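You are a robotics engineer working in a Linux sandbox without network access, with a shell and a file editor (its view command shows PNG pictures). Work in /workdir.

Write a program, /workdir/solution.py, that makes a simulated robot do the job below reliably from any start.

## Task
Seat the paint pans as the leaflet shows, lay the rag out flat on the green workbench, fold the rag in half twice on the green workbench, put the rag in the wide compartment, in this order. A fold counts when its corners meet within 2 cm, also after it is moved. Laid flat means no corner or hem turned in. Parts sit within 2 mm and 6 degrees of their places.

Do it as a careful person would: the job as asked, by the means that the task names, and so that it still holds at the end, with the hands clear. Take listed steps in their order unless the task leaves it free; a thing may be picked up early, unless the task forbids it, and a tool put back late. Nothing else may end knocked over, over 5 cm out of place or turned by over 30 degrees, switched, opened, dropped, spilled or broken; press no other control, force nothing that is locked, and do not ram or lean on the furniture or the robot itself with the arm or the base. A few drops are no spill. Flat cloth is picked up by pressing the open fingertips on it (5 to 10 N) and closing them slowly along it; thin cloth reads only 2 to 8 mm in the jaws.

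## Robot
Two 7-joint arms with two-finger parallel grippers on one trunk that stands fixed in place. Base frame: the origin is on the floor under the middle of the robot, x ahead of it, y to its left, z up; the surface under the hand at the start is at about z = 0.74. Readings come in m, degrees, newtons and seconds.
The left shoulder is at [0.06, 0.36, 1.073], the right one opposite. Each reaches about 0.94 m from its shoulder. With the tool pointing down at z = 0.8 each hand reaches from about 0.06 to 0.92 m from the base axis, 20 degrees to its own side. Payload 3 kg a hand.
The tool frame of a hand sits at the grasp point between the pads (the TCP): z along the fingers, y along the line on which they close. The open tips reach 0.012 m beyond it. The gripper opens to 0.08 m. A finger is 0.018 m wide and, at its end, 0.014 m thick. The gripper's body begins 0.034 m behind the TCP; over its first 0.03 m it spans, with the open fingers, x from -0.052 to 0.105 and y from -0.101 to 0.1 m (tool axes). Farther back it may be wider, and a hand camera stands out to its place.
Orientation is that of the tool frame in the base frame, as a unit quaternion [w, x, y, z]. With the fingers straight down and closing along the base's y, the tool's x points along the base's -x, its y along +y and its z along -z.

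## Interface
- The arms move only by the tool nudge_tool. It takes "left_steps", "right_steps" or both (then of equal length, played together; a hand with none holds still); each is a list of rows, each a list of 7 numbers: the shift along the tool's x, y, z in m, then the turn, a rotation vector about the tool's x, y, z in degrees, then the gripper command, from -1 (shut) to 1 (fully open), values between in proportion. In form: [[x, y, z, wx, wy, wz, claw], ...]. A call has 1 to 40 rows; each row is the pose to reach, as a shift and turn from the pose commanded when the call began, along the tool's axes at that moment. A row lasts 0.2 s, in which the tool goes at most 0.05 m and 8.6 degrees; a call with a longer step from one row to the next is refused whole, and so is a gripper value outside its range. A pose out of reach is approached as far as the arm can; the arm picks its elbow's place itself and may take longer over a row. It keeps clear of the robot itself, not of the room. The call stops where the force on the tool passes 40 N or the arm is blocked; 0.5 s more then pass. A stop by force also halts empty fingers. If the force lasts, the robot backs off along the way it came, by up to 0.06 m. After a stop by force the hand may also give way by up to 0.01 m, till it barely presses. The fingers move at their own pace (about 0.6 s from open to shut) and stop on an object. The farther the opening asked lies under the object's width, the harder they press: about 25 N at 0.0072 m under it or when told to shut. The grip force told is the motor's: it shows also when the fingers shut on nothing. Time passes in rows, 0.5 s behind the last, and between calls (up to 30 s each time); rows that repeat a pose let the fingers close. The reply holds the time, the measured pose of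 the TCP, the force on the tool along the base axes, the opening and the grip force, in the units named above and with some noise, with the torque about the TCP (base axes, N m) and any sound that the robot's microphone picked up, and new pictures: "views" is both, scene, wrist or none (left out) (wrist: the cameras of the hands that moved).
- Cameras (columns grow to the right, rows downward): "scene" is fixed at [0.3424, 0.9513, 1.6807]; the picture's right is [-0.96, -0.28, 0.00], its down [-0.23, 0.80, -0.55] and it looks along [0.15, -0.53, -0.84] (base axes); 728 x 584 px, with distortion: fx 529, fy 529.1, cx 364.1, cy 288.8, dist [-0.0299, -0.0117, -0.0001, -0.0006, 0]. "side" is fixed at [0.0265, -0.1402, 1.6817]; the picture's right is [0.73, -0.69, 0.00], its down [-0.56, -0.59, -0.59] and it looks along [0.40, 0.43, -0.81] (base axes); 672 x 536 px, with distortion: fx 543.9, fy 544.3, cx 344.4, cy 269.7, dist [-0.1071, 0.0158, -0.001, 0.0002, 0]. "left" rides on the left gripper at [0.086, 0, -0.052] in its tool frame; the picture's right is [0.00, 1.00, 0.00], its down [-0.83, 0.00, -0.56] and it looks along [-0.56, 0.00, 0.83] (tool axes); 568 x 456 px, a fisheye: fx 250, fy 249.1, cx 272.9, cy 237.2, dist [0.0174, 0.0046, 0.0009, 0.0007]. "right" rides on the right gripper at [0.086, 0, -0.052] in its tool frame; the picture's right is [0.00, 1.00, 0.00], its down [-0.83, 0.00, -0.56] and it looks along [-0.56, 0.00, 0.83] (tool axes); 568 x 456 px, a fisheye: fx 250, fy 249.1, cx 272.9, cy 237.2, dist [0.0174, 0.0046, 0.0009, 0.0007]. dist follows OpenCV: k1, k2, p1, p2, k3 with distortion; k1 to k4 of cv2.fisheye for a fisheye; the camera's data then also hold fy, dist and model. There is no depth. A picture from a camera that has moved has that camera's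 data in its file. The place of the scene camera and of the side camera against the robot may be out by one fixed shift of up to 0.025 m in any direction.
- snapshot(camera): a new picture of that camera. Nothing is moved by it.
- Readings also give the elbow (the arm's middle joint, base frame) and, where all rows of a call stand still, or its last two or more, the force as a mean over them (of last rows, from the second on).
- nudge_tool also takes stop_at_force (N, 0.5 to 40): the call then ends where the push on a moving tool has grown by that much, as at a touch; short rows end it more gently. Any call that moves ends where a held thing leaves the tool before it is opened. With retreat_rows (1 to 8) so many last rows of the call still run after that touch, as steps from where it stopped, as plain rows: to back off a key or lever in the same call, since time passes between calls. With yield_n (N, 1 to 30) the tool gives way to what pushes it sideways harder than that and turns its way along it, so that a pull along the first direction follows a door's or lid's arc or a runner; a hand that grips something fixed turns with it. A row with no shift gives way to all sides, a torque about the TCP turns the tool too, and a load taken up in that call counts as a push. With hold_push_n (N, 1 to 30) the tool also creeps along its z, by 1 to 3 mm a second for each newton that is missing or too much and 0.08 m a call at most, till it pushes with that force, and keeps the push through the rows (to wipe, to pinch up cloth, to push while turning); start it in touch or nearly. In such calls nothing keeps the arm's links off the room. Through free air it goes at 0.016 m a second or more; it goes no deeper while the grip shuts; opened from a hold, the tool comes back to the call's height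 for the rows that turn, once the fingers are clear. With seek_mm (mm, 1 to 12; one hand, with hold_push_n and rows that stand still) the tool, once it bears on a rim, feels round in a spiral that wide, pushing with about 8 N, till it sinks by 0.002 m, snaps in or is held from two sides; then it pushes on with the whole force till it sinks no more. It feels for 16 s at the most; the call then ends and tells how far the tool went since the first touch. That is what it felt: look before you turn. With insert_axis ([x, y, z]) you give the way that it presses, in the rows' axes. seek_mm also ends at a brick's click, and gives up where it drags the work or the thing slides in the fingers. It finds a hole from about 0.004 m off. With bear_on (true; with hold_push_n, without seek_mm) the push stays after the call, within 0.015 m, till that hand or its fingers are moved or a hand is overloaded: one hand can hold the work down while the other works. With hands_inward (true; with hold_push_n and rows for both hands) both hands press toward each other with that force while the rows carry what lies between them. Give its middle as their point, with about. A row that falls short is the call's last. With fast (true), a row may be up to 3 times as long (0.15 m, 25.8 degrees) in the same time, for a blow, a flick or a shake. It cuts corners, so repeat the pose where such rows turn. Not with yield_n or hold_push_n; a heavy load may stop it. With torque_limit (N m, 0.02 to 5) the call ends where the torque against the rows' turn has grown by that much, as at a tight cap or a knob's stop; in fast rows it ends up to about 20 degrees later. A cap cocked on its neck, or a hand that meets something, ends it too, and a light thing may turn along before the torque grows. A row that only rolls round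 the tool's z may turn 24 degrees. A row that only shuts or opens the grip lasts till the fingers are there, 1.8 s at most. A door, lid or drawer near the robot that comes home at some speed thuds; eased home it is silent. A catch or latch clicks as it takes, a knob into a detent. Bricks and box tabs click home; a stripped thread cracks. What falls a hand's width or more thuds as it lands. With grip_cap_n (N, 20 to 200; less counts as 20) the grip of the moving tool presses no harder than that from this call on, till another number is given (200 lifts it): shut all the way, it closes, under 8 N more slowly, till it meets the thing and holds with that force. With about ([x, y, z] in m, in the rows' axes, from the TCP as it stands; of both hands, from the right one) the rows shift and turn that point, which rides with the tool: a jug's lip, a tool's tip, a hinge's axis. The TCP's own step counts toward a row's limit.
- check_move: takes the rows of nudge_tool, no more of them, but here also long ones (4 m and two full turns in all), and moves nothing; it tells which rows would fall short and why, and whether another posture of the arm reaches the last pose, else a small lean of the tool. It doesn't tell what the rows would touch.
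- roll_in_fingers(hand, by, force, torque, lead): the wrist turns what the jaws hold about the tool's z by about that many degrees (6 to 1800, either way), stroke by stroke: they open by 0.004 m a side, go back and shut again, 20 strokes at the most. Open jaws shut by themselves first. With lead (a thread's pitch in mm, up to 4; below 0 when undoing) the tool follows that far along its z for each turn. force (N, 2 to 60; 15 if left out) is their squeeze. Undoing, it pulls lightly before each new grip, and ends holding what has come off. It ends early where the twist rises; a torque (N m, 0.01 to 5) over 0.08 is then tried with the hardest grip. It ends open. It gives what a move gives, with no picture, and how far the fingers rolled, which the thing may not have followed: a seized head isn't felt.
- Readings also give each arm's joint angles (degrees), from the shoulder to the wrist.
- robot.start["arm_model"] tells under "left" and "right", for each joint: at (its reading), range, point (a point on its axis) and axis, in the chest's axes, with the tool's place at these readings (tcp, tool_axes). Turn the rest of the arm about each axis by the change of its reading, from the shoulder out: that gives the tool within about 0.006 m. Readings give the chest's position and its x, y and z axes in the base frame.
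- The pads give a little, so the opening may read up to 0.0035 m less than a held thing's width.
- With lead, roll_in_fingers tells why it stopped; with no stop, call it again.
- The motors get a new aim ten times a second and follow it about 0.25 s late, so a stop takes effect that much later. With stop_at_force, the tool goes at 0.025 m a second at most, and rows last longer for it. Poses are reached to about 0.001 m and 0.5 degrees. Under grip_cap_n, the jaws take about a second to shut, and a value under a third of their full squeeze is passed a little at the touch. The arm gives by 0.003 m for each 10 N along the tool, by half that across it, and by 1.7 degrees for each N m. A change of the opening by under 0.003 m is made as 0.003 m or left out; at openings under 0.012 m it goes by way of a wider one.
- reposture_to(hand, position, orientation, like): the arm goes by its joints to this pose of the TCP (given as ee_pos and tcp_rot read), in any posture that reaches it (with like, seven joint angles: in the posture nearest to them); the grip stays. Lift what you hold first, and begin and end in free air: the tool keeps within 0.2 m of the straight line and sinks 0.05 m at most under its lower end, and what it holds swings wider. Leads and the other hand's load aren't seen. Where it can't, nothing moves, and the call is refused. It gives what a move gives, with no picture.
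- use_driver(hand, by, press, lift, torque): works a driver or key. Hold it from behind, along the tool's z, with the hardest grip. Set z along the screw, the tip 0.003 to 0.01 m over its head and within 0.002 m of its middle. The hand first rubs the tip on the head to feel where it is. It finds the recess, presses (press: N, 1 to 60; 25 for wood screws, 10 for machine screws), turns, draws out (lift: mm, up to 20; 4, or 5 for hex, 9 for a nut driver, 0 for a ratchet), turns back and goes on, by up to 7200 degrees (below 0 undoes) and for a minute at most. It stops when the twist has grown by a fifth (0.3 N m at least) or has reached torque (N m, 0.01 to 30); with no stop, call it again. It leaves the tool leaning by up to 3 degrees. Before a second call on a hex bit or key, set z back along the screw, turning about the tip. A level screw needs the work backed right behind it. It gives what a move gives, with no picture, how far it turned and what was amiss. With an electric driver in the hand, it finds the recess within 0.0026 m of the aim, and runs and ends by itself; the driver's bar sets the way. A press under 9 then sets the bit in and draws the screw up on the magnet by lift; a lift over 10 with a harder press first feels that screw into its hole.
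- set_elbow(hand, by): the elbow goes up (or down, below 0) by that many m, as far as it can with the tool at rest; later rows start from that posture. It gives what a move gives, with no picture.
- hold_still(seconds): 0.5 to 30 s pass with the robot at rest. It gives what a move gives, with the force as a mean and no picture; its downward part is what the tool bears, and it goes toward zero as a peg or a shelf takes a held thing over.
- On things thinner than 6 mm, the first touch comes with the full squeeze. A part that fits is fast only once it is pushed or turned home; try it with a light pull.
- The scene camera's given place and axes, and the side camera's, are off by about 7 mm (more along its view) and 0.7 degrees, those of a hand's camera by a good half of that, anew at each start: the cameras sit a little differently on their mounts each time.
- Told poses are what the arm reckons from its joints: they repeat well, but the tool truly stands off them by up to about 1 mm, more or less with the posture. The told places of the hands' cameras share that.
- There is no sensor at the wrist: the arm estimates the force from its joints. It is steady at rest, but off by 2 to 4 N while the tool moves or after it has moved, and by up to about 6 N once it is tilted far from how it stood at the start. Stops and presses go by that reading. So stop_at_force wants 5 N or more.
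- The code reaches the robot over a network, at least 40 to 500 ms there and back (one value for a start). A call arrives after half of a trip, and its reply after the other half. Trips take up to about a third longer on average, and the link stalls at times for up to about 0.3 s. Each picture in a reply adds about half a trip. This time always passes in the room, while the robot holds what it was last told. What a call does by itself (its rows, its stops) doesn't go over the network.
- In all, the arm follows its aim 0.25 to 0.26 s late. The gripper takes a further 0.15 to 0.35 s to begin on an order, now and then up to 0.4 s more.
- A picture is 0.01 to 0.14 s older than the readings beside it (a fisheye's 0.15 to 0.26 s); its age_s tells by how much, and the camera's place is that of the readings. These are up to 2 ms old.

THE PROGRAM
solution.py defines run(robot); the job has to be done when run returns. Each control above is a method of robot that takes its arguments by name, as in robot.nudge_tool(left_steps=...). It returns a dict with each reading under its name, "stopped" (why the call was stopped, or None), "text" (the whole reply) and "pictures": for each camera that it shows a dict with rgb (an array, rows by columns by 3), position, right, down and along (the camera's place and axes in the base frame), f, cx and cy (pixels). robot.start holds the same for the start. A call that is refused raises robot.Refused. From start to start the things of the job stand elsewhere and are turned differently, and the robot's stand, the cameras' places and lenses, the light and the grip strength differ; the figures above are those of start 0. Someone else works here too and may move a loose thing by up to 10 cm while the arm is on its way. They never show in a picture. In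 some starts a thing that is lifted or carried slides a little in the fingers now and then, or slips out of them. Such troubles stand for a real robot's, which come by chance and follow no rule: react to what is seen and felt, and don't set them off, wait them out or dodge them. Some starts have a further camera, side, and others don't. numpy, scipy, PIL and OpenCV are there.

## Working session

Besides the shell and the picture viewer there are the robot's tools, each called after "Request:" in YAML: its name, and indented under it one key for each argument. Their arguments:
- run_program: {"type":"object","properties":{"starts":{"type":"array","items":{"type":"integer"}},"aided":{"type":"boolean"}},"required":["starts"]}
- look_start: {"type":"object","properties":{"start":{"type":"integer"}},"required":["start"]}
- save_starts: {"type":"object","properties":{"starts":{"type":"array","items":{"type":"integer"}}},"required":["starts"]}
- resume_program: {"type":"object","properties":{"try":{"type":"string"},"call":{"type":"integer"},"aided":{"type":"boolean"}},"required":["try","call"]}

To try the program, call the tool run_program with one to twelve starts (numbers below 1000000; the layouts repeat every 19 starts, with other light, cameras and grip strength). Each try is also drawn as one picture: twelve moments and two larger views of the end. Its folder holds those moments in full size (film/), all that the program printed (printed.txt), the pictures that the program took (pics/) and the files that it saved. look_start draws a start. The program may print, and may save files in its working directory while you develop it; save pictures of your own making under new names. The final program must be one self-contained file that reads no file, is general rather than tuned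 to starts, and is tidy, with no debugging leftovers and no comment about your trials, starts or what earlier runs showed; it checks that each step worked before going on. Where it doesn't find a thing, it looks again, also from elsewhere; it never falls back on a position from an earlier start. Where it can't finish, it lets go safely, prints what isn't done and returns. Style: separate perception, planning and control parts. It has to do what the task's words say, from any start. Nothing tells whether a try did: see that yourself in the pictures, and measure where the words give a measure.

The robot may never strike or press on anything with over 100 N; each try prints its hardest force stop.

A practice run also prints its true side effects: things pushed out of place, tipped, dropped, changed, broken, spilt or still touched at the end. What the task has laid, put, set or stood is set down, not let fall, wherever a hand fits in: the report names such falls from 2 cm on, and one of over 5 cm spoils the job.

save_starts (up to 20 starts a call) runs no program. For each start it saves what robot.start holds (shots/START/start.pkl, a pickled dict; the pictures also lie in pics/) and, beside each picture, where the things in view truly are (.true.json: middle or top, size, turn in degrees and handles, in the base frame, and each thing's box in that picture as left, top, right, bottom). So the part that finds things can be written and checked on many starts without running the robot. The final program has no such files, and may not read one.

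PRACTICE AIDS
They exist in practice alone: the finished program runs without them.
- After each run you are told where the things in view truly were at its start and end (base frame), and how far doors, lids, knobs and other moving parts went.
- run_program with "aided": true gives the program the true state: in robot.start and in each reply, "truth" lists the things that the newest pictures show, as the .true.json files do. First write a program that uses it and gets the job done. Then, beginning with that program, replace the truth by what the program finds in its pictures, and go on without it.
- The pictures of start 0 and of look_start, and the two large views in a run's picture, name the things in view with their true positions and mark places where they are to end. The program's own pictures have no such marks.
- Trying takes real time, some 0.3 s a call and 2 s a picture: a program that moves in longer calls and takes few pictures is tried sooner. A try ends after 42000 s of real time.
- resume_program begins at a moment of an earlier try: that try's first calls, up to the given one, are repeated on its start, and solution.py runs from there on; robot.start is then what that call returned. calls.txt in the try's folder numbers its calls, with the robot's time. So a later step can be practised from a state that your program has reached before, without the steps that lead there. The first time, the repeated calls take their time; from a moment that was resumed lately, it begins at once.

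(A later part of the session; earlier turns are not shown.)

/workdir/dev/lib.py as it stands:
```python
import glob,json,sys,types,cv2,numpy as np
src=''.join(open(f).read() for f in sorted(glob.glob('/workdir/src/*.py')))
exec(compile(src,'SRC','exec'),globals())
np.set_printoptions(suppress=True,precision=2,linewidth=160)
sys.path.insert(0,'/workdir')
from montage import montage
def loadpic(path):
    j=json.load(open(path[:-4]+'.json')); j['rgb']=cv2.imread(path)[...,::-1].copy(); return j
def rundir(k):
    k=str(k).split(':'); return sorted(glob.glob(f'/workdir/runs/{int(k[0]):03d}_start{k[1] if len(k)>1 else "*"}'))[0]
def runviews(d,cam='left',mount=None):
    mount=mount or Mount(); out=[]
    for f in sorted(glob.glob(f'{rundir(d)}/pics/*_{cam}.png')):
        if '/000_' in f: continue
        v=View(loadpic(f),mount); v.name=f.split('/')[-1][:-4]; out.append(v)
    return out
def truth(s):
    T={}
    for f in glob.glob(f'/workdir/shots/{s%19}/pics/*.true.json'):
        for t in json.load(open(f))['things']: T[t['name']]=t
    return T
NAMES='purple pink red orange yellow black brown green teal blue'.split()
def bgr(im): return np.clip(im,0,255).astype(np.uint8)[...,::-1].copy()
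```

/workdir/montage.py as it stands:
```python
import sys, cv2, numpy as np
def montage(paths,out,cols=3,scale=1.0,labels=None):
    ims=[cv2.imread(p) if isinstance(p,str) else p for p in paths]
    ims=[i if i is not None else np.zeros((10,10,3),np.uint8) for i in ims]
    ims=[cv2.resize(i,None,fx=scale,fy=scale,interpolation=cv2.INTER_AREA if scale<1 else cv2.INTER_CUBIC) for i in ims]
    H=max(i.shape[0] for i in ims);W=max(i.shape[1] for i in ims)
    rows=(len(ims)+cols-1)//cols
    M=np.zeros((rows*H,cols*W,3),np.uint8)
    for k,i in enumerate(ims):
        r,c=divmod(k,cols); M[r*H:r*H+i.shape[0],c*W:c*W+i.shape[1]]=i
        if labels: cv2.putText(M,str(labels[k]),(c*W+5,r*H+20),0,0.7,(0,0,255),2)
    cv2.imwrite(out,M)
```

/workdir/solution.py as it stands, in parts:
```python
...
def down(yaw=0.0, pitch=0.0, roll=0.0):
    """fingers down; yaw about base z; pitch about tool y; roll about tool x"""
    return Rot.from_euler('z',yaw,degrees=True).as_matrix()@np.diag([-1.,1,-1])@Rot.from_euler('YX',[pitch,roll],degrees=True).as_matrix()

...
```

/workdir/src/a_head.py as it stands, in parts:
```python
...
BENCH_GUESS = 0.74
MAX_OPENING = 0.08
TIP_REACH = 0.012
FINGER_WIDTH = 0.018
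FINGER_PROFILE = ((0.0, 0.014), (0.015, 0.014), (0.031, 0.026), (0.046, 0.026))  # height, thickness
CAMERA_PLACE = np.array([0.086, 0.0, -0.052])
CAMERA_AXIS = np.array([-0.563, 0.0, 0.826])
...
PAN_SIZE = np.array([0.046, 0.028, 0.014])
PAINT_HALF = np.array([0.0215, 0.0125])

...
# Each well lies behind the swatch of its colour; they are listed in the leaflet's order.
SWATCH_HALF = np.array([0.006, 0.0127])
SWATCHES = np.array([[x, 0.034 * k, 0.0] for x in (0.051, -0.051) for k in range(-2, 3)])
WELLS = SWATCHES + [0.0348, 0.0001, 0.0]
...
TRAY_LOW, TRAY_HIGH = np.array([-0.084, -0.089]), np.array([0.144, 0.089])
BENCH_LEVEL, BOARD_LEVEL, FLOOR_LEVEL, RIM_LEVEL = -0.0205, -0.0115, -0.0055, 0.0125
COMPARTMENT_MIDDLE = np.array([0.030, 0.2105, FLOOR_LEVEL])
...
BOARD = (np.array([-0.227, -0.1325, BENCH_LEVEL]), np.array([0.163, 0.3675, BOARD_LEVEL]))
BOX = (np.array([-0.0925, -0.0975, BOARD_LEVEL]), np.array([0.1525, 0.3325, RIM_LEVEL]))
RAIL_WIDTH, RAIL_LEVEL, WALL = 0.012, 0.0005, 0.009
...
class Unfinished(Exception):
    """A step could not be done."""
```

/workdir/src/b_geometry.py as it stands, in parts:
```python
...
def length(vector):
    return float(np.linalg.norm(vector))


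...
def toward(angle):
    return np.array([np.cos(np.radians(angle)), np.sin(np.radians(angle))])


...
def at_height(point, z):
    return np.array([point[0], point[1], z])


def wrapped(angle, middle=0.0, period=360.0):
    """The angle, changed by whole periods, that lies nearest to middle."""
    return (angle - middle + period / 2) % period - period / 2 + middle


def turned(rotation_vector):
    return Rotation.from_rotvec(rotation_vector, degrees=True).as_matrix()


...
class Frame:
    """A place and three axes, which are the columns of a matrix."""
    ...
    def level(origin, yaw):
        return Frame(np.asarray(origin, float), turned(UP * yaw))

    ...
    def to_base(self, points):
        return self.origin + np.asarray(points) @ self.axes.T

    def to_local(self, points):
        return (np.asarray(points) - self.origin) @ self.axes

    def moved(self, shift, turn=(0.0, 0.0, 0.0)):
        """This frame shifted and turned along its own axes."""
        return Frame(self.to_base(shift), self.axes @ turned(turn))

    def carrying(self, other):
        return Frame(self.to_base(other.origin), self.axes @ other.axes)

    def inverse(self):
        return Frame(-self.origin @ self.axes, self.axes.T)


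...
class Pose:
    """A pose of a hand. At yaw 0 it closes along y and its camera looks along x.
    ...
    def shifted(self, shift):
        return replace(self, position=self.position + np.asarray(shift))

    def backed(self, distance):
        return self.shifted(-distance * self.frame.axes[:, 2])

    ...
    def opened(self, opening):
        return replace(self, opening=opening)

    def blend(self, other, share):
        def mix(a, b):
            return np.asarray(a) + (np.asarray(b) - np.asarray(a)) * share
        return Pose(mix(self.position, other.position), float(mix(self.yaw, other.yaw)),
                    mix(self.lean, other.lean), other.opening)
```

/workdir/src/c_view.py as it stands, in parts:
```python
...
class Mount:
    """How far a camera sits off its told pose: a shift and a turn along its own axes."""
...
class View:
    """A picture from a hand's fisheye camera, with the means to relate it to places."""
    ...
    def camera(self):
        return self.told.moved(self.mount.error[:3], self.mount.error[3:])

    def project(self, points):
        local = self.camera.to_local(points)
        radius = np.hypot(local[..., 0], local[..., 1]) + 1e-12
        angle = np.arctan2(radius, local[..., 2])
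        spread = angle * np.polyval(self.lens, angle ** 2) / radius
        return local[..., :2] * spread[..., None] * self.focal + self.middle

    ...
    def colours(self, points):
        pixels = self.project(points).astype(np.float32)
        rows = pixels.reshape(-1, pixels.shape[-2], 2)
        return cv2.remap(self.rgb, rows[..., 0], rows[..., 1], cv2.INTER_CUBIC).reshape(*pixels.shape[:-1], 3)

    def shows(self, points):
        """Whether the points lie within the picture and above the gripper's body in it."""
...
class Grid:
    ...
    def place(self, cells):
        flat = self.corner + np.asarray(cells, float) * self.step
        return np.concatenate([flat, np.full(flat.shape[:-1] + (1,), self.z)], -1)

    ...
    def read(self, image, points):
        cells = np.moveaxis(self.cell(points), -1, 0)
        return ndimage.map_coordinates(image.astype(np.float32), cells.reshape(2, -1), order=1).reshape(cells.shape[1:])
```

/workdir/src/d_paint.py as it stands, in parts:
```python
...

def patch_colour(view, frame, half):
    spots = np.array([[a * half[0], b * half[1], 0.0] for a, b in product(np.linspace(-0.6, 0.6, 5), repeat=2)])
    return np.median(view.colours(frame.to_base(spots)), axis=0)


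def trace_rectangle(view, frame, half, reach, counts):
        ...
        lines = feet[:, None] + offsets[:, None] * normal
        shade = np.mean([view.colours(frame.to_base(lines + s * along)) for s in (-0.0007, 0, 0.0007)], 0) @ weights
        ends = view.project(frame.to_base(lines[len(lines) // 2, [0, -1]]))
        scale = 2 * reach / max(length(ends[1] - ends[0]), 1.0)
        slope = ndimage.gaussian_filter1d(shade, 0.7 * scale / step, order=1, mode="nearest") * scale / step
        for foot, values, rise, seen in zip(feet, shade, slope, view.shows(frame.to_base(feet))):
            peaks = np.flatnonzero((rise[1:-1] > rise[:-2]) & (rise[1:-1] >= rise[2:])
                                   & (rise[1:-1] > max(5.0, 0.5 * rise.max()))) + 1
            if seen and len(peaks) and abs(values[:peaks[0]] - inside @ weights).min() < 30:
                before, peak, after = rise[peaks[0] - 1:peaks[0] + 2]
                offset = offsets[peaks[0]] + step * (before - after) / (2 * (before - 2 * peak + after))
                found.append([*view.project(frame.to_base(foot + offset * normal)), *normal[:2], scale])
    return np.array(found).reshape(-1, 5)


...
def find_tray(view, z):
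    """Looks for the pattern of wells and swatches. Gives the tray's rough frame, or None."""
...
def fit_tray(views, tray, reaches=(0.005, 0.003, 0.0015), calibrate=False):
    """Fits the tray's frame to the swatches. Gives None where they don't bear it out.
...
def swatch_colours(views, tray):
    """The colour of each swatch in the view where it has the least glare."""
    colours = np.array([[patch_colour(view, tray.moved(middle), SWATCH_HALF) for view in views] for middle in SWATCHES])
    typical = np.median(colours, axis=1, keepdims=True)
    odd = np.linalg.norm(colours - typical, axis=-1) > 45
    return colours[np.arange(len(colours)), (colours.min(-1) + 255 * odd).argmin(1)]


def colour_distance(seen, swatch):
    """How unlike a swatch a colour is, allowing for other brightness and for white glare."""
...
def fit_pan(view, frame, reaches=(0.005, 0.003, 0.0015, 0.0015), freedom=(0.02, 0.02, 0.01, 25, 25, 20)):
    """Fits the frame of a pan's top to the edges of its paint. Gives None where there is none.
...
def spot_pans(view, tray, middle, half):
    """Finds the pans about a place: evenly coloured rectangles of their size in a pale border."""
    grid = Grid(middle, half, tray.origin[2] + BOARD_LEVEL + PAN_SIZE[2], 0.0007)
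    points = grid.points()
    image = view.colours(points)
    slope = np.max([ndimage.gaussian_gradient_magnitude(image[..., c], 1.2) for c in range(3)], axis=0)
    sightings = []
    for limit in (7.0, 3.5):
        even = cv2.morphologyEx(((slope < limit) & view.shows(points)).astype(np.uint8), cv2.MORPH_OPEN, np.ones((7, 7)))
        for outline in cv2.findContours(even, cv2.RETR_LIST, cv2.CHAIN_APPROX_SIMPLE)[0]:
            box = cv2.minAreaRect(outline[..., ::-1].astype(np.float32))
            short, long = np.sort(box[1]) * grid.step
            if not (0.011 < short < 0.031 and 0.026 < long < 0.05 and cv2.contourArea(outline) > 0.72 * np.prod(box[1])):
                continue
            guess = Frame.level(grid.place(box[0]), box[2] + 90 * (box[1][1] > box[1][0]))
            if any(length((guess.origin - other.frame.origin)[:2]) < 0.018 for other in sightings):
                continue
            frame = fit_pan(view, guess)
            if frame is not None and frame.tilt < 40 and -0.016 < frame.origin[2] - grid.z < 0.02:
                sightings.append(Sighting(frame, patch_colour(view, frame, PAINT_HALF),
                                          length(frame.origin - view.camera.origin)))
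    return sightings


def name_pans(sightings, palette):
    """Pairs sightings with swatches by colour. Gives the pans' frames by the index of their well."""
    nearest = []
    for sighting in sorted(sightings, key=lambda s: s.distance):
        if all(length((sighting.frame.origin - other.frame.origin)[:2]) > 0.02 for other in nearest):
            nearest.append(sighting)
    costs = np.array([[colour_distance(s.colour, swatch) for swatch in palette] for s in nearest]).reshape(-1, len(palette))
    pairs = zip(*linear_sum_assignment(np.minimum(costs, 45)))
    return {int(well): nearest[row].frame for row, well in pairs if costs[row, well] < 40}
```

View /workdir/v/a.png

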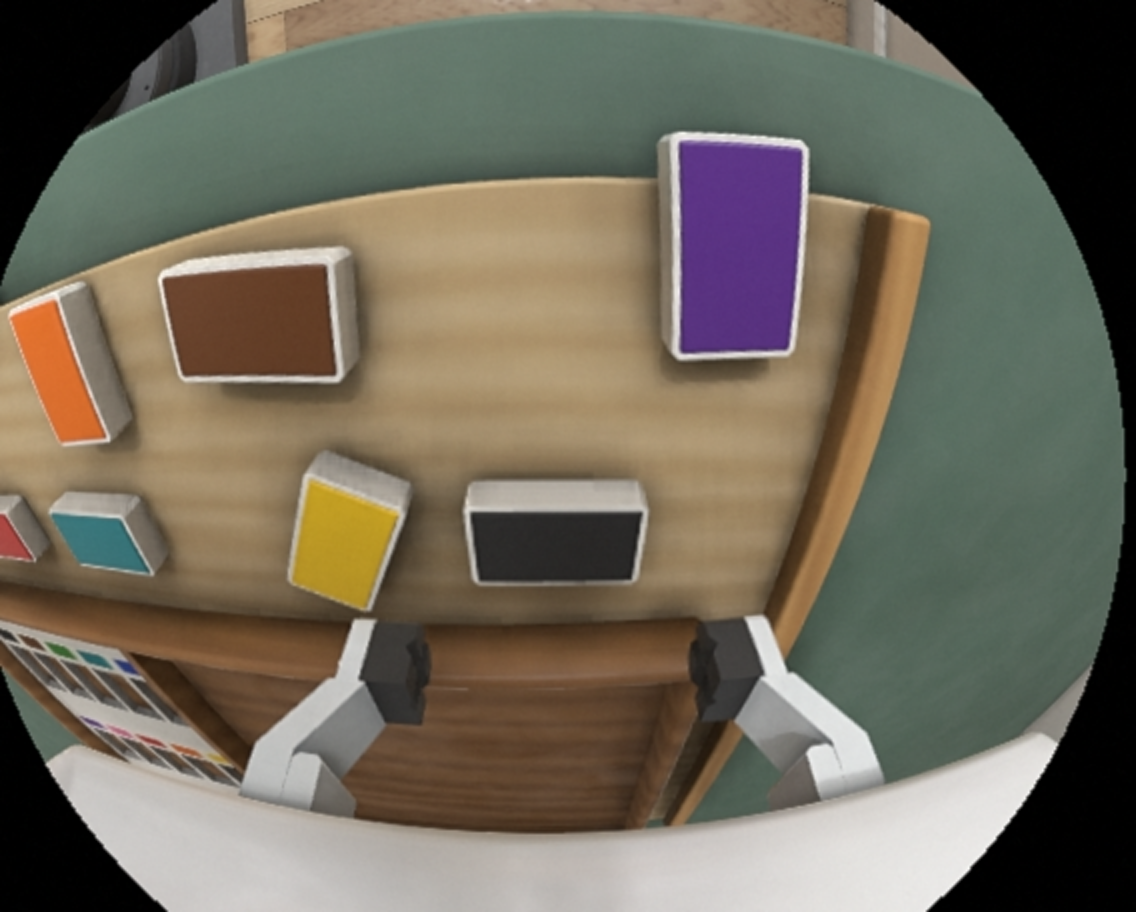

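```bash
cd /workdir && python - <<'E'
import re
p='src/a_head.py'; s=open(p).read()
s=s.replace("PAINT_HALF = np.array([0.0215, 0.0125])","PAINT_HALF = np.array([0.02125, 0.0123])")
s=s.replace("SWATCH_HALF = np.array([0.006, 0.0127])","SWATCH_HALF = np.array([0.0061, 0.0128])")
s=s.replace("CAMERA_PLACE =","BODY_SPANS = (((-0.052, 0.035), (-0.101, 0.101)), ((0.035, 0.105), (-0.045, 0.045)))  # x, y\nCAMERA_PLACE =")
open(p,'w').write(s)
p='src/d_paint.py'; s=open(p).read()
s=s.replace('''            if seen and len(peaks) and abs(values[:peaks[0]] - inside @ weights).min() < 30:
                before, peak, after = rise[peaks[0] - 1:peaks[0] + 2]
                offset = offsets[peaks[0]] + step * (before - after) / (2 * (before - 2 * peak + after))
                found.append([*view.project(frame.to_base(foot + offset * normal)), *normal[:2], scale])
''','''            if not seen or not len(peaks):
                continue
            contrast = values - inside @ weights
            if abs(contrast[:peaks[0]]).min() < 30 and contrast[peaks[0]:].max() > 28:
                before, peak, after = rise[peaks[0] - 1:peaks[0] + 2]
                offset = offsets[peaks[0]] + step * (before - after) / (2 * (before - 2 * peak + after))
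                edge = foot + (offset + BLOOM * scale) * normal
                found.append([*view.project(frame.to_base(edge)), *normal[:2], scale])
''')
s=s.replace('''def patch_colour(''','''BLOOM = 0.17  # pixels by which a pale area spreads into a dark one


def patch_colour(''',1)
s=s.replace('''    image = view.colours(points)
    slope =''','''    image = view.colours(points)
    offsets = view.camera.origin - points
    steep = view.shows(points) & (np.linalg.norm(offsets[..., :2], axis=-1) < 1.5 * offsets[..., 2])
    slope =''')
s=s.replace("((slope < limit) & view.shows(points))","((slope < limit) & steep)")
s=s.replace("if frame is not None and frame.tilt < 40 and -0.016 < frame.origin[2] - grid.z < 0.02:","if frame is not None and frame.tilt < 45 and -0.016 < frame.origin[2] - grid.z < 0.025:")
open(p,'w').write(s)
E
cat > src/g_plan_paint.py <<'E'


# ======================================================================================
# Planning: the pans
# ======================================================================================

@dataclass(frozen=True)
class Block:
    """A box to keep clear of, between two corners in a frame."""
    frame: Frame
    low: np.ndarray
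    high: np.ndarray

    def distance(self, points):
        local = self.frame.to_local(points)
        beyond = np.maximum(np.asarray(self.low) - local, local - np.asarray(self.high))
        return np.linalg.norm(np.maximum(beyond, 0), axis=-1) + np.minimum(beyond.max(-1), 0)


def pan_block(pan):
    return Block(pan, PAN_SIZE * [-0.5, -0.5, -1], PAN_SIZE * [0.5, 0.5, 0])


def set_blocks(tray):
    """The bench, the board with its rails, the box with its walls, and the tray."""
    (board_low, board_high), (low, high) = BOARD, BOX
    corners = [((-1, -1, BENCH_LEVEL - 0.1), (1, 1, BENCH_LEVEL)), BOARD, (low, at_height(high, FLOOR_LEVEL)),
               (at_height(TRAY_LOW, FLOOR_LEVEL), at_height(TRAY_HIGH, 0.0))]
    for y in (board_low[1], board_high[1] - RAIL_WIDTH):
        corners.append(((board_low[0], y, BOARD_LEVEL), (board_high[0], y + RAIL_WIDTH, RAIL_LEVEL)))
    for y in (low[1], TRAY_HIGH[1], high[1] - WALL):
        corners.append(((low[0], y, low[2]), (high[0], y + WALL, high[2])))
    for x in (low[0], high[0] - WALL):
        corners.append(((x, low[1], low[2]), (x + WALL, high[1], high[2])))
    return [Block(tray, *pair) for pair in corners]


def hand_points(opening):
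    """Points on the fingers and on the face of the gripper's body, in the tool frame."""
    heights, thicknesses = np.transpose(FINGER_PROFILE)
    points = [(x, side * (opening / 2 + share * np.interp(height, heights, thicknesses)), TIP_REACH - height)
              for height in (0.0, 0.004, 0.009, 0.015, 0.02, 0.026, 0.031)
              for side in (1, -1) for share in (0.0, 0.33, 0.67, 1.0)
              for x in np.linspace(-0.5, 0.5, 4) * FINGER_WIDTH]
    points += [(x, y, TIP_REACH - heights[-1]) for xs, ys in BODY_SPANS
               for x in np.linspace(*xs, 4) for y in np.linspace(*ys, 9)]
    return np.array(points)


def clearance(pose, blocks):
    points = pose.frame.to_base(hand_points(pose.opening))
    return min(float(block.distance(points).min()) for block in blocks)


def viewpoint(target, yaw, pitch, distance, opening=MAX_OPENING):
    """The pose whose camera looks at the target from this far. More pitch looks more steeply down."""
    pose = Pose(np.zeros(3), yaw, pitch * toward(yaw), opening)
    return pose.shifted(target - pose.frame.to_base(CAMERA_PLACE + distance * CAMERA_AXIS))


def plan_pan_grasp(pan, obstacles, by_ends, easy_yaw, barred_yaws=()):
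    """The roomiest grasp of a pan by its ends or by its sides. Gives the pose and its clearance."""
    if pan.tilt < 5:
        pan = Frame.level(pan.origin, pan.yaw)
    size = PAN_SIZE[0 if by_ends else 1]
    blocks = [pan_block(pan)] + [block for block in obstacles if block.distance(pan.origin) < 0.14]
    best_score, best = -np.inf, (None, -np.inf)
    for half_turn in (0, 180):
        tool = pan.moved(np.zeros(3), UP * (half_turn + 90 * by_ends)).moved(np.zeros(3), (0, 180, 0))
        yaw = Pose.of(tool, easy_yaw).yaw
        if abs(yaw - easy_yaw) > 135 or any(abs(yaw - barred) < 20 for barred in barred_yaws):
            continue
        slides = (0.0, 0.004, -0.004) if by_ends else (0.0, 0.006, -0.006, 0.012, -0.012)
        for slack, offset, slide, overlap in product((0.01, 0.006), (0.0, 0.0015, -0.0015), slides, (0.009, 0.006)):
            pose = Pose.of(tool.moved((slide, offset, overlap - TIP_REACH)), easy_yaw, size + slack)
            room = clearance(pose, blocks)
            score = (min(room, 0.0035) - 0.2 * abs(offset) - 0.15 * abs(slide) + 0.4 * overlap + 0.01 * slack
                     - 4e-6 * abs(yaw - easy_yaw))
            if score > best_score:
                best_score, best = score, (pose, room)
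    return best


def carrying_pose(held, goal, near_yaw):
    """The pose that puts a pan, whose frame in the tool is held, on goal, either way round."""
    poses = [Pose.of(goal.moved(np.zeros(3), UP * turn).carrying(held.inverse()), near_yaw) for turn in (0, 180)]
    return min(poses, key=lambda pose: abs(pose.yaw - near_yaw))


def seat_frame(tray, well):
    """The frame of a pan that sits in this well."""
    return tray.moved(at_height(WELLS[well], FLOOR_LEVEL + PAN_SIZE[2]))


def is_seated(pan, tray, well):
    offset = seat_frame(tray, well).to_local(pan.origin)
    twist = wrapped(pan.yaw - tray.yaw, period=180)
    return length(offset[:2]) < 0.003 and abs(offset[2]) < 0.0022 and abs(twist) < 3 and pan.tilt < 4.5


def parking_frame(tray, others):
    """A free place for a pan on the floor of the wide compartment."""
    places = [tray.moved(COMPARTMENT_MIDDLE + [-0.015, y, PAN_SIZE[2]]) for y in (0.0, -0.055, 0.055)]
    return max(places, key=lambda place: min([0.05] + [length(place.origin - pan.origin) for pan in others]))
E
cat > src/k_arms.py <<'E'


# ======================================================================================
# Control: the arms
# ======================================================================================

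class Arms:
    """Moves the hands through poses and keeps the latest readings."""

    ROW_SHIFT, ROW_TURN, CALL_ROWS, CALL_TURN = 0.045, 8.0, 40, 150.0

    def __init__(self, robot):
        self.robot = robot
        self.reading = robot.start
        self.yaws = {"left": 0.0, "right": 0.0}
        self.openings = {hand: min(self.width(hand), MAX_OPENING) for hand in self.yaws}
        self.mounts = {hand: Mount() for hand in self.yaws}

    def pose(self, hand):
        w, x, y, z = self.reading[hand + "_tcp_rot"]
        frame = Frame(np.array(self.reading[hand + "_ee_pos"], float), Rotation.from_quat([x, y, z, w]).as_matrix())
        return Pose.of(frame, self.yaws[hand])

    def width(self, hand):
        return self.reading[hand + "_gripper_width"]

    def look(self, hand):
        return View(self.robot.snapshot(camera=hand)["pictures"][hand], self.mounts[hand])

    def is_at(self, hand, pose, tolerance=0.006):
        now = self.pose(hand)
        return length(now.position - pose.position) < tolerance and self._angle(now, pose) < 3

    def go(self, hand, *path, **options):
        return self.follow({hand: path}, **options)

    def follow(self, paths, step=ROW_SHIFT, rest=0, **options):
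        """Takes each hand along its poses, all in step, then rests for so many rows.

        Gives False if the robot stopped on the way or fell short of it.
        """
        hands = list(paths)
        stations = list(zip(*paths.values()))
        stations += stations[-1:] * rest
        while stations:
            starts = [self.pose(hand) for hand in hands]
            rows = self._rows(starts, stations, step)
            turns = [max(map(self._angle, starts, row)) for row in rows[:self.CALL_ROWS]]
            count = next((k for k, turn in enumerate(turns) if turn > self.CALL_TURN), len(turns))
            steps = {hand + "_steps": [self._encode(hand, start, row[k]) for row in rows[:count]]
                     for k, (hand, start) in enumerate(zip(hands, starts))}
            self.reading = self.robot.nudge_tool(**steps, **options)
            for hand, start, end in zip(hands, starts, rows[count - 1]):
                self.yaws[hand] = (start.yaw + end.yaw) / 2
                self.yaws[hand] = self.pose(hand).yaw
            short = any(length(self.pose(hand).position - end.position) > 0.03 for hand, end in zip(hands, rows[count - 1]))
            if self.reading["stopped"] or short:
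                return False
            stations = rows[count:]
        return True

    def grip(self, hands, opening, rows=2, **options):
        """Sets the opening while the hands stand still."""
        return self.follow({hand: [self.pose(hand).opened(opening)] * rows for hand in hands}, **options)

    def _rows(self, starts, stations, step):
        rows = []
        for ends in stations:
            count = max(max(length(b.position - a.position) / step, self._sweep(a, b) / self.ROW_TURN)
                        for a, b in zip(starts, ends))
            count = max(1, int(np.ceil(count - 1e-6)))
            rows += [[a.blend(b, k / count) for a, b in zip(starts, ends)] for k in range(1, count + 1)]
            starts = ends
        return rows

    def _encode(self, hand, start, pose):
        if pose.opening is not None:
            self.openings[hand] = float(np.clip(pose.opening, 0.0, MAX_OPENING))
        change = start.frame.inverse().carrying(pose.frame)
        turn = Rotation.from_matrix(change.axes).as_rotvec(degrees=True)
        return [*map(float, change.origin), *map(float, turn), 2 * self.openings[hand] / MAX_OPENING - 1]

    @staticmethod
    def _sweep(a, b):
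        """No less than the angle through which a hand turns on its way between two poses."""
        leaning = np.radians(max(length(a.lean), length(b.lean)))
        bend, twist = length(np.subtract(b.lean, a.lean)), abs(b.yaw - a.yaw)
        return float(np.sqrt(bend ** 2 + twist ** 2 + bend * twist * leaning))

    @staticmethod
    def _angle(a, b):
        return float(np.degrees(Rotation.from_matrix(a.frame.axes.T @ b.frame.axes).magnitude()))
E
cat > src/m_pans.py <<'E'


# ======================================================================================
# Control: seating the pans
# ======================================================================================

class PanWork:
    """Finds the tray and the pans, and seats each pan in the well behind the swatch of its colour."""

    LOOKOUTS = ((0.40, 0.55), (0.40, 0.35), (0.40, 0.75), (0.52, 0.55), (0.28, 0.55))
    MIN_ROOM = 0.0018

    def __init__(self, arms, hand):
        self.arms, self.hand = arms, hand
        self.tray = None
        self.palette = None
        self.pans = {}
        self.seated = set()

    def run(self):
        self.locate_tray()
        self.survey()
        for _ in range(3):
            for well in range(len(WELLS)):
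                if well not in self.seated:
                    self.seat(well)
            self.inspect_tray()
            if len(self.seated) == len(WELLS):
                return
        raise Unfinished(f"{len(WELLS) - len(self.seated)} of the pans are not seated")

    # Moving and looking.

    @property
    def well_yaw(self):
        """The yaw at which the hand closes along the wells."""
        return wrapped(self.tray.yaw - 90, -45, 180)

    def travel(self, goal, **options):
        """Goes to a pose by way of a height that clears everything in the paint set."""
        now = self.arms.pose(self.hand)
        safe = self.tray.origin[2] + 0.065
        path = [goal]
        if length((goal.position - now.position)[:2]) > 0.02 or abs(goal.yaw - now.yaw) > 15:
            path = [now.at(max(now.position[2], safe)), goal.at(max(goal.position[2], safe)), goal]
        return self.arms.go(self.hand, *path, **options)

    def view_from(self, pose):
        self.travel(pose, rest=2)
        return self.arms.look(self.hand)

    def locate_tray(self):
        """Finds the tray, and calibrates the hand's camera on its swatches."""
        for x, y in self.LOOKOUTS * 2:
            lookout = Pose(np.array([x, y, BENCH_GUESS + 0.28]), 0.0, (3.0, 0.0), MAX_OPENING)
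            self.arms.go(self.hand, self.arms.pose(self.hand).at(lookout.position[2] + 0.02), lookout, rest=3)
            views = [self.arms.look(self.hand)]
            self.tray = find_tray(views[0], BENCH_GUESS - BENCH_LEVEL)
            if self.tray is None:
                continue
            self.tray = fit_tray(views, self.tray) or self.tray
            middle = self.tray.to_base([0.012, 0.0, 0.0])
            for turn, pitch in ((170, 12), (90, 18), (0, 26), (0, 0)):
                views.append(self.view_from(viewpoint(middle, self.well_yaw + turn, pitch, 0.175)))
            tray = fit_tray(views, self.tray, (0.006, 0.006, 0.003, 0.0015), calibrate=True)
            if tray is not None:
                self.tray, self.palette = tray, swatch_colours(views[1:], tray)
                return
        raise Unfinished("the tray of the paint set was not found")

    def survey(self, wanted=None):
        """Looks over the board for the loose pans, and farther afield while some are missing."""
        wanted = set(range(len(WELLS))) - self.seated if wanted is None else {wanted}
        rounds = ([(-0.17, y, 0, 20, 0.2) for y in (-0.02, 0.12, 0.26)],
                  [(0.02, y, 0, 15, 0.22) for y in (0.21, 0.0)] + [(-0.17, y, -60, 20, 0.24) for y in (0.05, 0.22)],
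                  [(x, y, 0, 20, 0.24) for y in (0.42, -0.2) for x in (-0.17, 0.02)])
        sightings = []
        for spots in rounds:
            for x, y, turn, pitch, distance in spots:
                target = self.tray.to_base([x, y, 0.0])
                view = self.view_from(viewpoint(target, self.well_yaw + 90 + turn, pitch, distance))
                sightings += spot_pans(view, self.tray, target, 0.17)
            self.pans = self.named(sightings)
            if wanted <= set(self.pans):
                return

    def named(self, sightings):
        """The frames of the loose pans among the sightings, by the index of their well."""
        seats = [seat_frame(self.tray, well).origin for well in self.seated]
        loose = [s for s in sightings if all(length(s.frame.origin - seat) > 0.006 for seat in seats)]
        return name_pans(loose, self.palette, sorted(set(range(len(WELLS))) - self.seated))

    def inspect_tray(self):
        """Checks all wells from above."""
        seated = set()
        for x in (-0.016, 0.086):
            view = self.view_from(viewpoint(self.tray.to_base([x, 0.0, 0.0]), self.well_yaw, 26, 0.16))
            seated |= self.seen_seated(view, range(len(WELLS)))
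        self.seated = seated

    def seen_seated(self, view, wells):
        tray = fit_tray([view], self.tray) or self.tray
        found = set()
        for well in wells:
            pan = fit_pan(view, seat_frame(tray, well), (0.002, 0.0015, 0.0015))
            if pan is not None and is_seated(pan, tray, well):
                if colour_distance(patch_colour(view, pan, PAINT_HALF), self.palette[well]) < 32:
                    found.add(well)
        return found

    # Handling.

    def seat(self, well):
        for _ in range(7):
            if well not in self.pans:
                self.survey(well)
            if well not in self.pans:
                break
            target, by_ends = self.choose_move(well)
            held = self.pick(target, by_ends)
            if held is None:
                continue
            if target != well or not by_ends:
                self.park(target, held)
            elif self.insert(well, held):
                self.seated.add(well)
                return
        print(f"The pan for well {well + 1} is not seated yet.")

    def grasp_for(self, index, by_ends, barred_yaws=()):
        others = [pan for k, pan in self.pans.items() if k != index] + [seat_frame(self.tray, k) for k in self.seated]
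        obstacles = set_blocks(self.tray) + [pan_block(pan) for pan in others]
        return plan_pan_grasp(self.pans[index], obstacles, by_ends, self.well_yaw + 70, barred_yaws)

    def choose_move(self, well):
        """Which pan to take and how: this one by its ends if there is room, else one to set aside."""
        nearby = sorted((k for k in self.pans if length(self.pans[k].origin - self.pans[well].origin) < 0.07),
                        key=lambda k: length(self.pans[k].origin - self.pans[well].origin))
        rooms = {}
        for move in product(nearby, (True, False)):
            rooms[move] = self.grasp_for(*move)[1]
            if rooms[move] >= self.MIN_ROOM + 0.0004:
                return move
        return max(rooms, key=rooms.get)

    def pick(self, index, by_ends):
        """Takes a pan, after a close look at it. Gives its frame in the tool, or None."""
        arms, hand = self.arms, self.hand
        barred, hover = [], None
        for _ in range(5):
            grasp, room = self.grasp_for(index, by_ends, barred)
            if grasp is None or room < 0.0:
                return None
            if hover is not None and arms.is_at(hand, grasp.backed(0.045), 0.012):
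                break
            hover = grasp.backed(0.045)
            view = self.view_from(hover)
            if not arms.is_at(hand, hover):
                barred.append(hover.yaw)
            seen = self.named(spot_pans(view, self.tray, self.pans[index].origin, 0.1))
            self.pans.update(seen)
            if index not in seen:
                del self.pans[index]
                return None
        else:
            return None
        arms.go(hand, grasp.backed(0.03), grasp.backed(0.014), rest=1)
        if arms.go(hand, grasp, step=0.005, stop_at_force=9):
            arms.grip([hand], 0.0)
            if abs(arms.width(hand) - PAN_SIZE[0 if by_ends else 1] + 0.001) < 0.003:
                held = arms.pose(hand).frame.inverse().carrying(self.pans.pop(index))
                arms.go(hand, grasp.backed(0.05).opened(0.0), step=0.02)
                return replace(held, origin=held.origin * [1, 0, 1])
            arms.grip([hand], grasp.opening)
        arms.go(hand, grasp.backed(0.045), step=0.02)
        return None

    def recheck_held(self, held, goal):
        """Brings the pan over a place and sees how it sits in the fingers. Gives the view and that frame."""
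        arms, hand = self.arms, self.hand
        over = carrying_pose(held, goal, self.well_yaw).shifted(UP * 0.045)
        self.travel(over, rest=2)
        view = arms.look(hand)
        if arms.width(hand) < 0.02:
            return view, None
        tool = arms.pose(hand).frame
        pan = fit_pan(view, tool.carrying(held), (0.004, 0.003, 0.0015, 0.0015), (0.005, 0.005, 0.003, 12, 12, 8))
        return view, held if pan is None else tool.inverse().carrying(pan)

    def let_go(self):
        arms, hand = self.arms, self.hand
        arms.grip([hand], max(arms.width(hand), 0.03) + 0.008)
        arms.go(hand, arms.pose(hand).shifted(UP * 0.03), step=0.015)

    def park(self, index, held):
        """Sets a pan down in the wide compartment, where there is room to take it by its ends."""
        goal = parking_frame(self.tray, self.pans.values())
        if abs(held.axes[1, 1]) > 0.7:
            goal = goal.moved(np.zeros(3), UP * 90)
        _, held = self.recheck_held(held, goal)
        if held is not None:
            pose = carrying_pose(held, goal, self.well_yaw)
            self.arms.go(self.hand, pose.shifted(UP * 0.008), step=0.02)
            self.arms.go(self.hand, pose, step=0.004, stop_at_force=7)
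            self.pans[index] = goal
        self.let_go()

    def insert(self, well, held):
        """Lowers the held pan into its well, lets go, and tells whether it sits there."""
        arms, hand = self.arms, self.hand
        for _ in range(3):
            view, held = self.recheck_held(held, seat_frame(self.tray, well))
            if held is None:
                self.let_go()
                return False
            tray = fit_tray([view], self.tray) or self.tray
            pose = carrying_pose(held, seat_frame(tray, well), self.well_yaw)
            floor = pose.position[2]
            lowest = max(floor, tray.origin[2] + TIP_REACH + 0.0008)
            over = pose.at(floor - FLOOR_LEVEL + 0.003)
            arms.go(hand, over, step=0.02, rest=1)
            for _ in range(3):
                if length((arms.pose(hand).position - over.position)[:2]) < 0.00025:
                    break
                arms.go(hand, over, rest=1)
            arms.go(hand, pose.at(lowest), step=0.003, stop_at_force=7)
            if arms.pose(hand).position[2] < max(lowest + 0.001, floor - FLOOR_LEVEL - 0.0025):
                break
        self.let_go()
        seat = seat_frame(self.tray, well)
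        view = self.view_from(viewpoint(seat.origin, self.well_yaw, 18, 0.14, None))
        if self.seen_seated(view, [well]):
            return True
        self.pans.update(self.named(spot_pans(view, self.tray, seat.origin, 0.1)))
        return False
E
python - <<'E'
p='/workdir/src/d_paint.py'; s=open(p).read()
a=s.index('def name_pans')
s=s[:a]+'''def name_pans(sightings, palette, wells):
    """Pairs sightings with the swatches of these wells by colour. Gives the pans' frames by well."""
    nearest = []
    for sighting in sorted(sightings, key=lambda s: s.distance):
        if all(length((sighting.frame.origin - other.frame.origin)[:2]) > 0.02 for other in nearest):
            nearest.append(sighting)
    costs = np.array([[colour_distance(s.colour, palette[well]) for well in wells] for s in nearest])
    costs = costs.reshape(len(nearest), len(wells))
    pairs = zip(*linear_sum_assignment(np.minimum(costs, 32)))
    return {wells[column]: nearest[row].frame for row, column in pairs if costs[row, column] < 30}
'''
open(p,'w').write(s)
E
cat > dev/dbg.py <<'E'


# ---------------- dev only ----------------
import time as _time, pickle as _pickle
np.set_printoptions(suppress=True,precision=2,linewidth=170)
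_T0=_time.time(); NAMES='purple pink red orange yellow black brown green teal blue'.split()
TRUTH={}; CALLS=[0]
class _Spy:
    def __init__(s,r): s._r=r; s.start=r.start; s.Refused=r.Refused; s._t(r.start)
    def _t(s,rep):
        for t in rep.get('truth') or []: TRUTH[t['name']]=t
    def __getattr__(s,n):
        def f(**kw):
            rep=getattr(s._r,n)(**kw); CALLS[0]+=1; s._t(rep)
            if rep.get('stopped'): print('   [%d] stopped:'%CALLS[0],rep['stopped'][:110])
            if 'sound' in rep and rep['sound']: print('   [%d] sound'%CALLS[0],rep['sound'])
            s.rep=rep
            return rep
        return f
def log(*a): print('[%d]'%CALLS[0],*a)
def traced(cls,name,after=None,before=None):
    f=getattr(cls,name)
    def g(self,*a,**k):
        if before: before(self,*a)
        r=f(self,*a,**k)
        if after: after(self,r,*a)
        return r
    setattr(cls,name,g)
E
cat > dev/p1.py <<'E'
def run(robot):
    robot=_Spy(robot); arms=Arms(robot); w=PanWork(arms,'left')
    arms.go('right',Pose(np.array([.45,-.1,1.02]),0.))
    traced(PanWork,'recheck_held',lambda s,r,held,goal: log('held',held.origin*1e3,'->',None if r[1] is None else (r[1].origin*1e3,Rotation.from_matrix(held.axes.T@r[1].axes).as_rotvec(degrees=True)),'w',arms.width('left'),arms.reading['left_grip_force'],'tray',(lambda t: None if t is None else ((t.origin-s.tray.origin)*1e3,round(t.yaw,2)))(fit_tray([r[0]],s.tray))))
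    def fol(s,r,paths):
        if 'left' in paths and paths['left'][-1].position[2]<.79:
            log('  err',(s.pose('left').position-paths['left'][-1].position)*1e3,'%.2f'%s._angle(s.pose('left'),paths['left'][-1]),s.reading['left_ft_force'],s.width('left'))
    traced(Arms,'follow',fol)
    def ss(s,r,view,wells):
        tray=fit_tray([view],s.tray)
        for k in wells:
            p=fit_pan(view,seat_frame(tray,k),(.002,.0015,.0015)); log('seated',NAMES[k],k in r,None if p is None else (seat_frame(tray,k).to_local(p.origin)*1e3,round(p.tilt,1)),TRUTH.get(NAMES[k]+' paint pan',{}).get('centre'))
    traced(PanWork,'seen_seated',ss)
    w.locate_tray(); log(w.tray.origin*1e3,w.tray.yaw,arms.mounts['left'].error*[1e3,1e3,1e3,1,1,1])
    w.survey()
    for k,f in w.pans.items(): log(NAMES[k],(f.to_base([0,0,-.007])-TRUTH[NAMES[k]+' paint pan']['centre'])*1e3,round(f.tilt))
    for k in range(3): w.seat(k); log('t',arms.reading['clock'],_time.time()-_T0)
    print(robot.rep['text'][:600], arms.reading['text'], list(arms.reading))
E
cat > build.sh <<'E'
#!/bin/bash
# ./build.sh            -> final solution.py ;  ./build.sh dev/x.py -> with dev hooks
cd /workdir; if [ -z "$1" ]; then cat src/*.py > solution.py; else cat src/*.py dev/dbg.py "$@" > solution.py; fi; python -c "import ast;ast.parse(open('solution.py').read())"
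E
chmod +x build.sh; ./build.sh dev/p1.py
cat > /tmp/t.py <<'E'
import sys,time; sys.path.insert(0,'dev')
from lib import *
# planning over all layouts from the truth
for s in range(19):
    T=truth(s); b=np.array(T['green workbench']['top'])[:2]-[.707,.518]
    w=PanWork(None,'left'); w.tray=Frame.level([.547+b[0],.4305+b[1],.7605],0)
    for k,n in enumerate(NAMES):
        t=T.get(n+' paint pan')
        if t is None: continue
        R=turned([0,-t['tilt'],0])@turned(UP*(t['yaw']+90))
        w.pans[k]=Frame(np.array(t['centre'])+R[:,2]*.007,R)
    out=[]; t0=time.time()
    for k in range(10):
        if k not in w.pans: out.append('?'); continue
        while True:
            j,e=w.choose_move(k); g,room=w.grasp_for(j,e)
            out.append(f"{NAMES[j][:3]}{'' if e else '-SIDE'}{'' if j==k else '-ASIDE'}:{room*1e3:.1f}/{g.yaw:.0f}")
            del w.pans[j]
            if j==k: break
    print(s,' '.join(out),'%.1f'%(time.time()-t0))
E
python /tmp/t.py
```

```text
0 pur:3.2/31 pin:5.0/2 red:5.0/6 ora:5.0/3 yel:5.0/1 bla:5.0/-11 bro:5.0/1 gre:5.0/-89 tea:5.0/-3 blu:5.0/-30 1.0
1 pur:5.0/-43 pin-SIDE:5.0/0 red:5.0/-0 ora:5.0/36 yel:5.0/1 bla:4.5/-72 bro:5.0/-0 gre:5.0/-1 tea:5.0/-3 blu:5.0/3 1.1
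2 pur:3.0/-102 pin:3.0/-71 tea-ASIDE:2.3/-3 red-SIDE:5.0/11 ora-SIDE:4.7/9 yel:5.0/1 bla:5.0/-2 bro:5.0/-33 gre:5.0/42 ? blu:5.0/3 1.5
3 pur:5.0/11 pin:4.7/1 red:3.5/-0 ora:3.0/-43 yel:5.0/1 bla-SIDE:3.0/-93 bro:5.0/-57 gre:5.0/-1 tea:5.0/19 blu:5.0/6 1.1
4 pur:5.0/60 pin:5.0/2 red:5.0/-0 ora:3.5/30 yel:5.0/1 bla:5.0/-2 bro:5.0/-89 gre:5.0/-56 tea:5.0/-3 blu:5.0/3 1.1
5 pur-SIDE:5.0/-89 pin:4.0/-52 red:5.0/-0 ora:5.0/-3 yel:5.0/1 bla-SIDE:5.0/55 bro:3.0/-22 gre:5.0/-1 tea:5.0/-3 blu:5.0/3 1.3
6 pur:5.0/-87 pin:5.0/2 red:5.0/-0 ora:5.0/-91 yel:3.4/62 bla:5.0/-2 bro:5.0/-6 gre:4.3/-48 tea:5.0/-3 blu:5.0/3 1.1
7 pur:5.0/-99 pin:5.0/2 red:5.0/-0 ora-SIDE:5.0/-85 yel:4.0/-77 bla:5.0/-92 bro:3.7/-35 gre:5.0/-1 tea:5.0/-3 blu:5.0/3 1.4
8 pur:3.0/-72 pin:5.0/2 red:4.5/-0 ora:5.0/3 yel:3.5/-94 bla:3.4/54 bro:5.0/-100 gre:5.0/-105 tea-SIDE:5.0/16 blu:5.0/3 1.4
9 pur-SIDE:1.8/-107 pin-SIDE:5.0/-88 red:5.0/-0 ora:5.0/-89 yel:5.0/1 bla:3.8/-84 bro:5.0/-0 gre:5.0/37 tea:5.0/-92 blu:5.0/3 1.6
10 pur:3.5/-73 pin:5.0/2 red:3.0/-107 ora:3.0/-102 yel:3.5/1 bla:5.0/-3 bro:5.0/-38 gre:5.0/-80 tea:3.8/-47 blu:5.0/3 1.2
11 pur-SIDE:5.0/-93 pin:5.0/2 red:3.5/-0 ora:5.0/-90 yel:5.0/30 bla:5.0/-94 bro:3.3/61 gre:5.0/-1 tea:5.0/23 blu:5.0/3 1.5
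12 pur:5.0/-0 pin:5.0/2 red-SIDE:5.0/-90 ora:5.0/3 yel:5.0/-44 bla-SIDE:5.0/-90 bro:3.9/37 gre:5.0/-1 tea:3.5/-99 blu:5.0/12 1.5
13 pur:3.7/-106 pin:5.0/2 red:3.5/-0 ora:5.0/3 yel:5.0/1 bla:5.0/-2 bro:5.0/1 gre:5.0/-105 tea:2.9/50 blu:5.0/3 1.1
14 pur:2.7/-72 pin:5.0/2 red:2.9/-90 ora:5.0/-102 yel-SIDE:5.0/1 bla-SIDE:5.0/6 bro:5.0/-0 gre:3.6/57 tea:5.0/-3 blu:5.0/3 1.4
15 pur-SIDE:5.0/-3 pin:5.0/2 red:5.0/-0 ora:5.0/3 yel:5.0/-37 bla:5.0/-3 bro:5.0/-0 gre:3.0/16 tea:5.0/-31 blu:5.0/3 1.0
16 pur:5.0/-54 pin:5.0/2 red:3.0/-0 ora:2.8/67 yel:5.0/1 bla:5.0/-2 bro:5.0/-4 gre:5.0/-1 tea:5.0/-3 blu:2.6/-98 1.1
17 pur-SIDE:5.0/-13 pin:2.8/68 red:5.0/-0 ora:5.0/3 yel:5.0/1 bla:5.0/-2 bro:3.5/-27 gre:3.5/-0 tea:5.0/-3 blu:5.0/3 1.1
18 pur-SIDE:1.0/-100 pin:5.0/2 red:5.0/-0 ora:5.0/3 yel:5.0/1 bla-SIDE:3.5/-43 bro:5.0/-21 gre:5.0/-93 tea:5.0/-3 blu:5.0/3 1.3
```

Request:
run_program:
  starts: [1]
  aided: true

```text
start 1: the program ran to its end; ended at 104 s after 68 calls; force stops 0; side effects: none; picture: runs/019_start1/film.png
truly, at the start (base frame, m): yellow paint pan middle [0.408, 0.63, 0.756], turned 1.0 degrees; orange paint pan middle [0.33, 0.54, 0.756], turned 36.0 degrees; red paint pan middle [0.408, 0.466, 0.756], turned 0.0 degrees; pink paint pan middle [0.315, 0.387, 0.755], turned 90.0 degrees; purple paint pan middle [0.321, 0.699, 0.756], turned -43.0 degrees; blue paint pan middle [0.408, 0.384, 0.756], turned 3.0 degrees; teal paint pan middle [0.408, 0.548, 0.756], turned -3.0 degrees; green paint pan middle [0.345, 0.466, 0.756], turned -1.0 degrees; brown paint pan middle [0.345, 0.63, 0.756], turned 0.0 degrees; black paint pan middle [0.377, 0.76, 0.756], turned 108.0 degrees; rag middle [0.515, 0.011, 0.767], its own corners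 [[0.563, 0.024, 0.741], [0.497, 0.104, 0.741], [0.566, 0.063, 0.797], [0.497, -0.11, 0.741]], 21% lying open; green workbench top [0.707, 0.518, 0.74], turned 90.0 degrees; wide compartment top [0.577, 0.641, 0.755], turned 90.0 degrees; paint board middle [0.515, 0.548, 0.75], turned -90.0 degrees; sketch box middle [0.577, 0.548, 0.761], turned -90.0 degrees
truly, at the end (base frame, m): yellow paint pan middle [0.408, 0.63, 0.756], turned 1.0 degrees; orange paint pan middle [0.33, 0.54, 0.756], turned 36.0 degrees; red paint pan middle [0.408, 0.466, 0.756], turned 0.0 degrees; pink paint pan middle [0.315, 0.387, 0.755], turned 90.0 degrees; purple paint pan middle [0.632, 0.363, 0.762], turned -90.0 degrees; blue paint pan middle [0.408, 0.384, 0.756], turned 3.0 degrees; teal paint pan middle [0.408, 0.548, 0.756], turned -3.0 degrees; green paint pan middle [0.345, 0.466, 0.756], turned -1.0 degrees; brown paint pan middle [0.345, 0.63, 0.756], turned 0.0 degrees; black paint pan middle [0.377, 0.76, 0.756], turned 108.0 degrees; rag middle [0.515, 0.011, 0.767], its own corners [[0.563, 0.024, 0.741], [0.497, 0.104, 0.741], [0.566, 0.063, 0.797], [0.497, -0.11, 0.741]], 21% lying open; green workbench top [0.707, 0.518, 0.74], turned 90.0 degrees; wide compartment top [0.577, 0.641, 0.755], turned 90.0 degrees; paint board middle [0.515, 0.548, 0.75], turned -90.0 degrees; sketch box middle [0.577, 0.548, 0.761], turned -90.0 degrees
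e is now the m
   [53] stopped: stopped in row 2 (left hand): the arm was blocked (arm near the robot's body); the commanded pose is now the m
   [55] stopped: stopped in row 2 (left hand): the arm was blocked (arm near the robot's body); the commanded pose is now the m
   [57] stopped: stopped in row 2 (left hand): the arm was blocked (arm near the robot's body); the commanded pose is now the m
   [59] stopped: stopped in row 2 (left hand): the arm was blocked (arm near the robot's body); the commanded pose is now the m
   [61] stopped: stopped in row 2 (left hand): the arm was blocked (arm near the robot's body); the commanded pose is now the m
   [63] stopped: stopped in row 2 (left hand): the arm was blocked (arm near the robot's body); the commanded pose is now the m
   [65] stopped: stopped in row 2 (left hand): the arm was blocked (arm near the robot's body); the commanded pose is now the m
   [67] stopped: stopped in row 2 (left hand): the arm was blocked (arm near the robot's body); the commanded pose is now the m
The pan for well 3 is not seated yet.
[68] t 103.4 80.39022135734558
taken clock: 103.4
left_ee_pos: [0.3675, 0.4197, 0.8274]
left_tcp_rot: [0.097, 0.05, 0.994, 0.012]
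left_ft_force: [-1.3, -0.7, -0.1]
left_ft_torque: [0.09, -0.17, -0.09]
left_gripper_width: 0.0561
left_grip_force: 0.0
left_joint angles: [-67.3, 2.9, 37.0, 168.5, -74.7, -3.3, 38.6]
left_elbow: [0.1371, 0.416, 1.3851]
right_ee_pos: [0.45, -0.1002, 1.0204]
right_tcp_rot: [0.001, 0.0, 1.0, 0.001]
right_ft_force: [-0.7, -1.7, -1.1]
right_ft_torque: [0.15, -0.07, 0.09]
right_gripper_width: 0.08
right_grip_force: 0.1
right_joint angles: [36.8, -9.9, -3.1, 137.9, -0.6, 51.9, 34.2]
right_elbow: [0.084, -0.348, 1.3978]
left joints allow a turn about the tool's z of: [50.0, -90.0]
chest position: [-0.0001, -0.0, 1.073]
chest axes: [[1.0, 0.0, 0.0], [0.0, 1.0, 0.0], [0.0, 0.0, 1.0]]
stops so far: 9
stopped in row 2 (left hand): the arm was blocked (arm near the robot's body); the commanded pose is now the measured one ['stopped', 'text', 'clock', 'left_ee_pos', 'left_tcp_rot', 'left_ft_force', 'left_ft_torque', 'left_gripper_width', 'left_grip_force', 'left_joint angles', 'left_elbow', 'right_ee_pos', 'right_tcp_rot', 'right_ft_force', 'right_ft_torque', 'right_gripper_width', 'right_grip_force', 'right_joint angles', 'right_elbow', "left joints allow a turn about the tool's z of", 'chest position', 'chest axes', 'stops so far', 'stopped in row 2 (left hand)', 'truth', 'pictures']
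```

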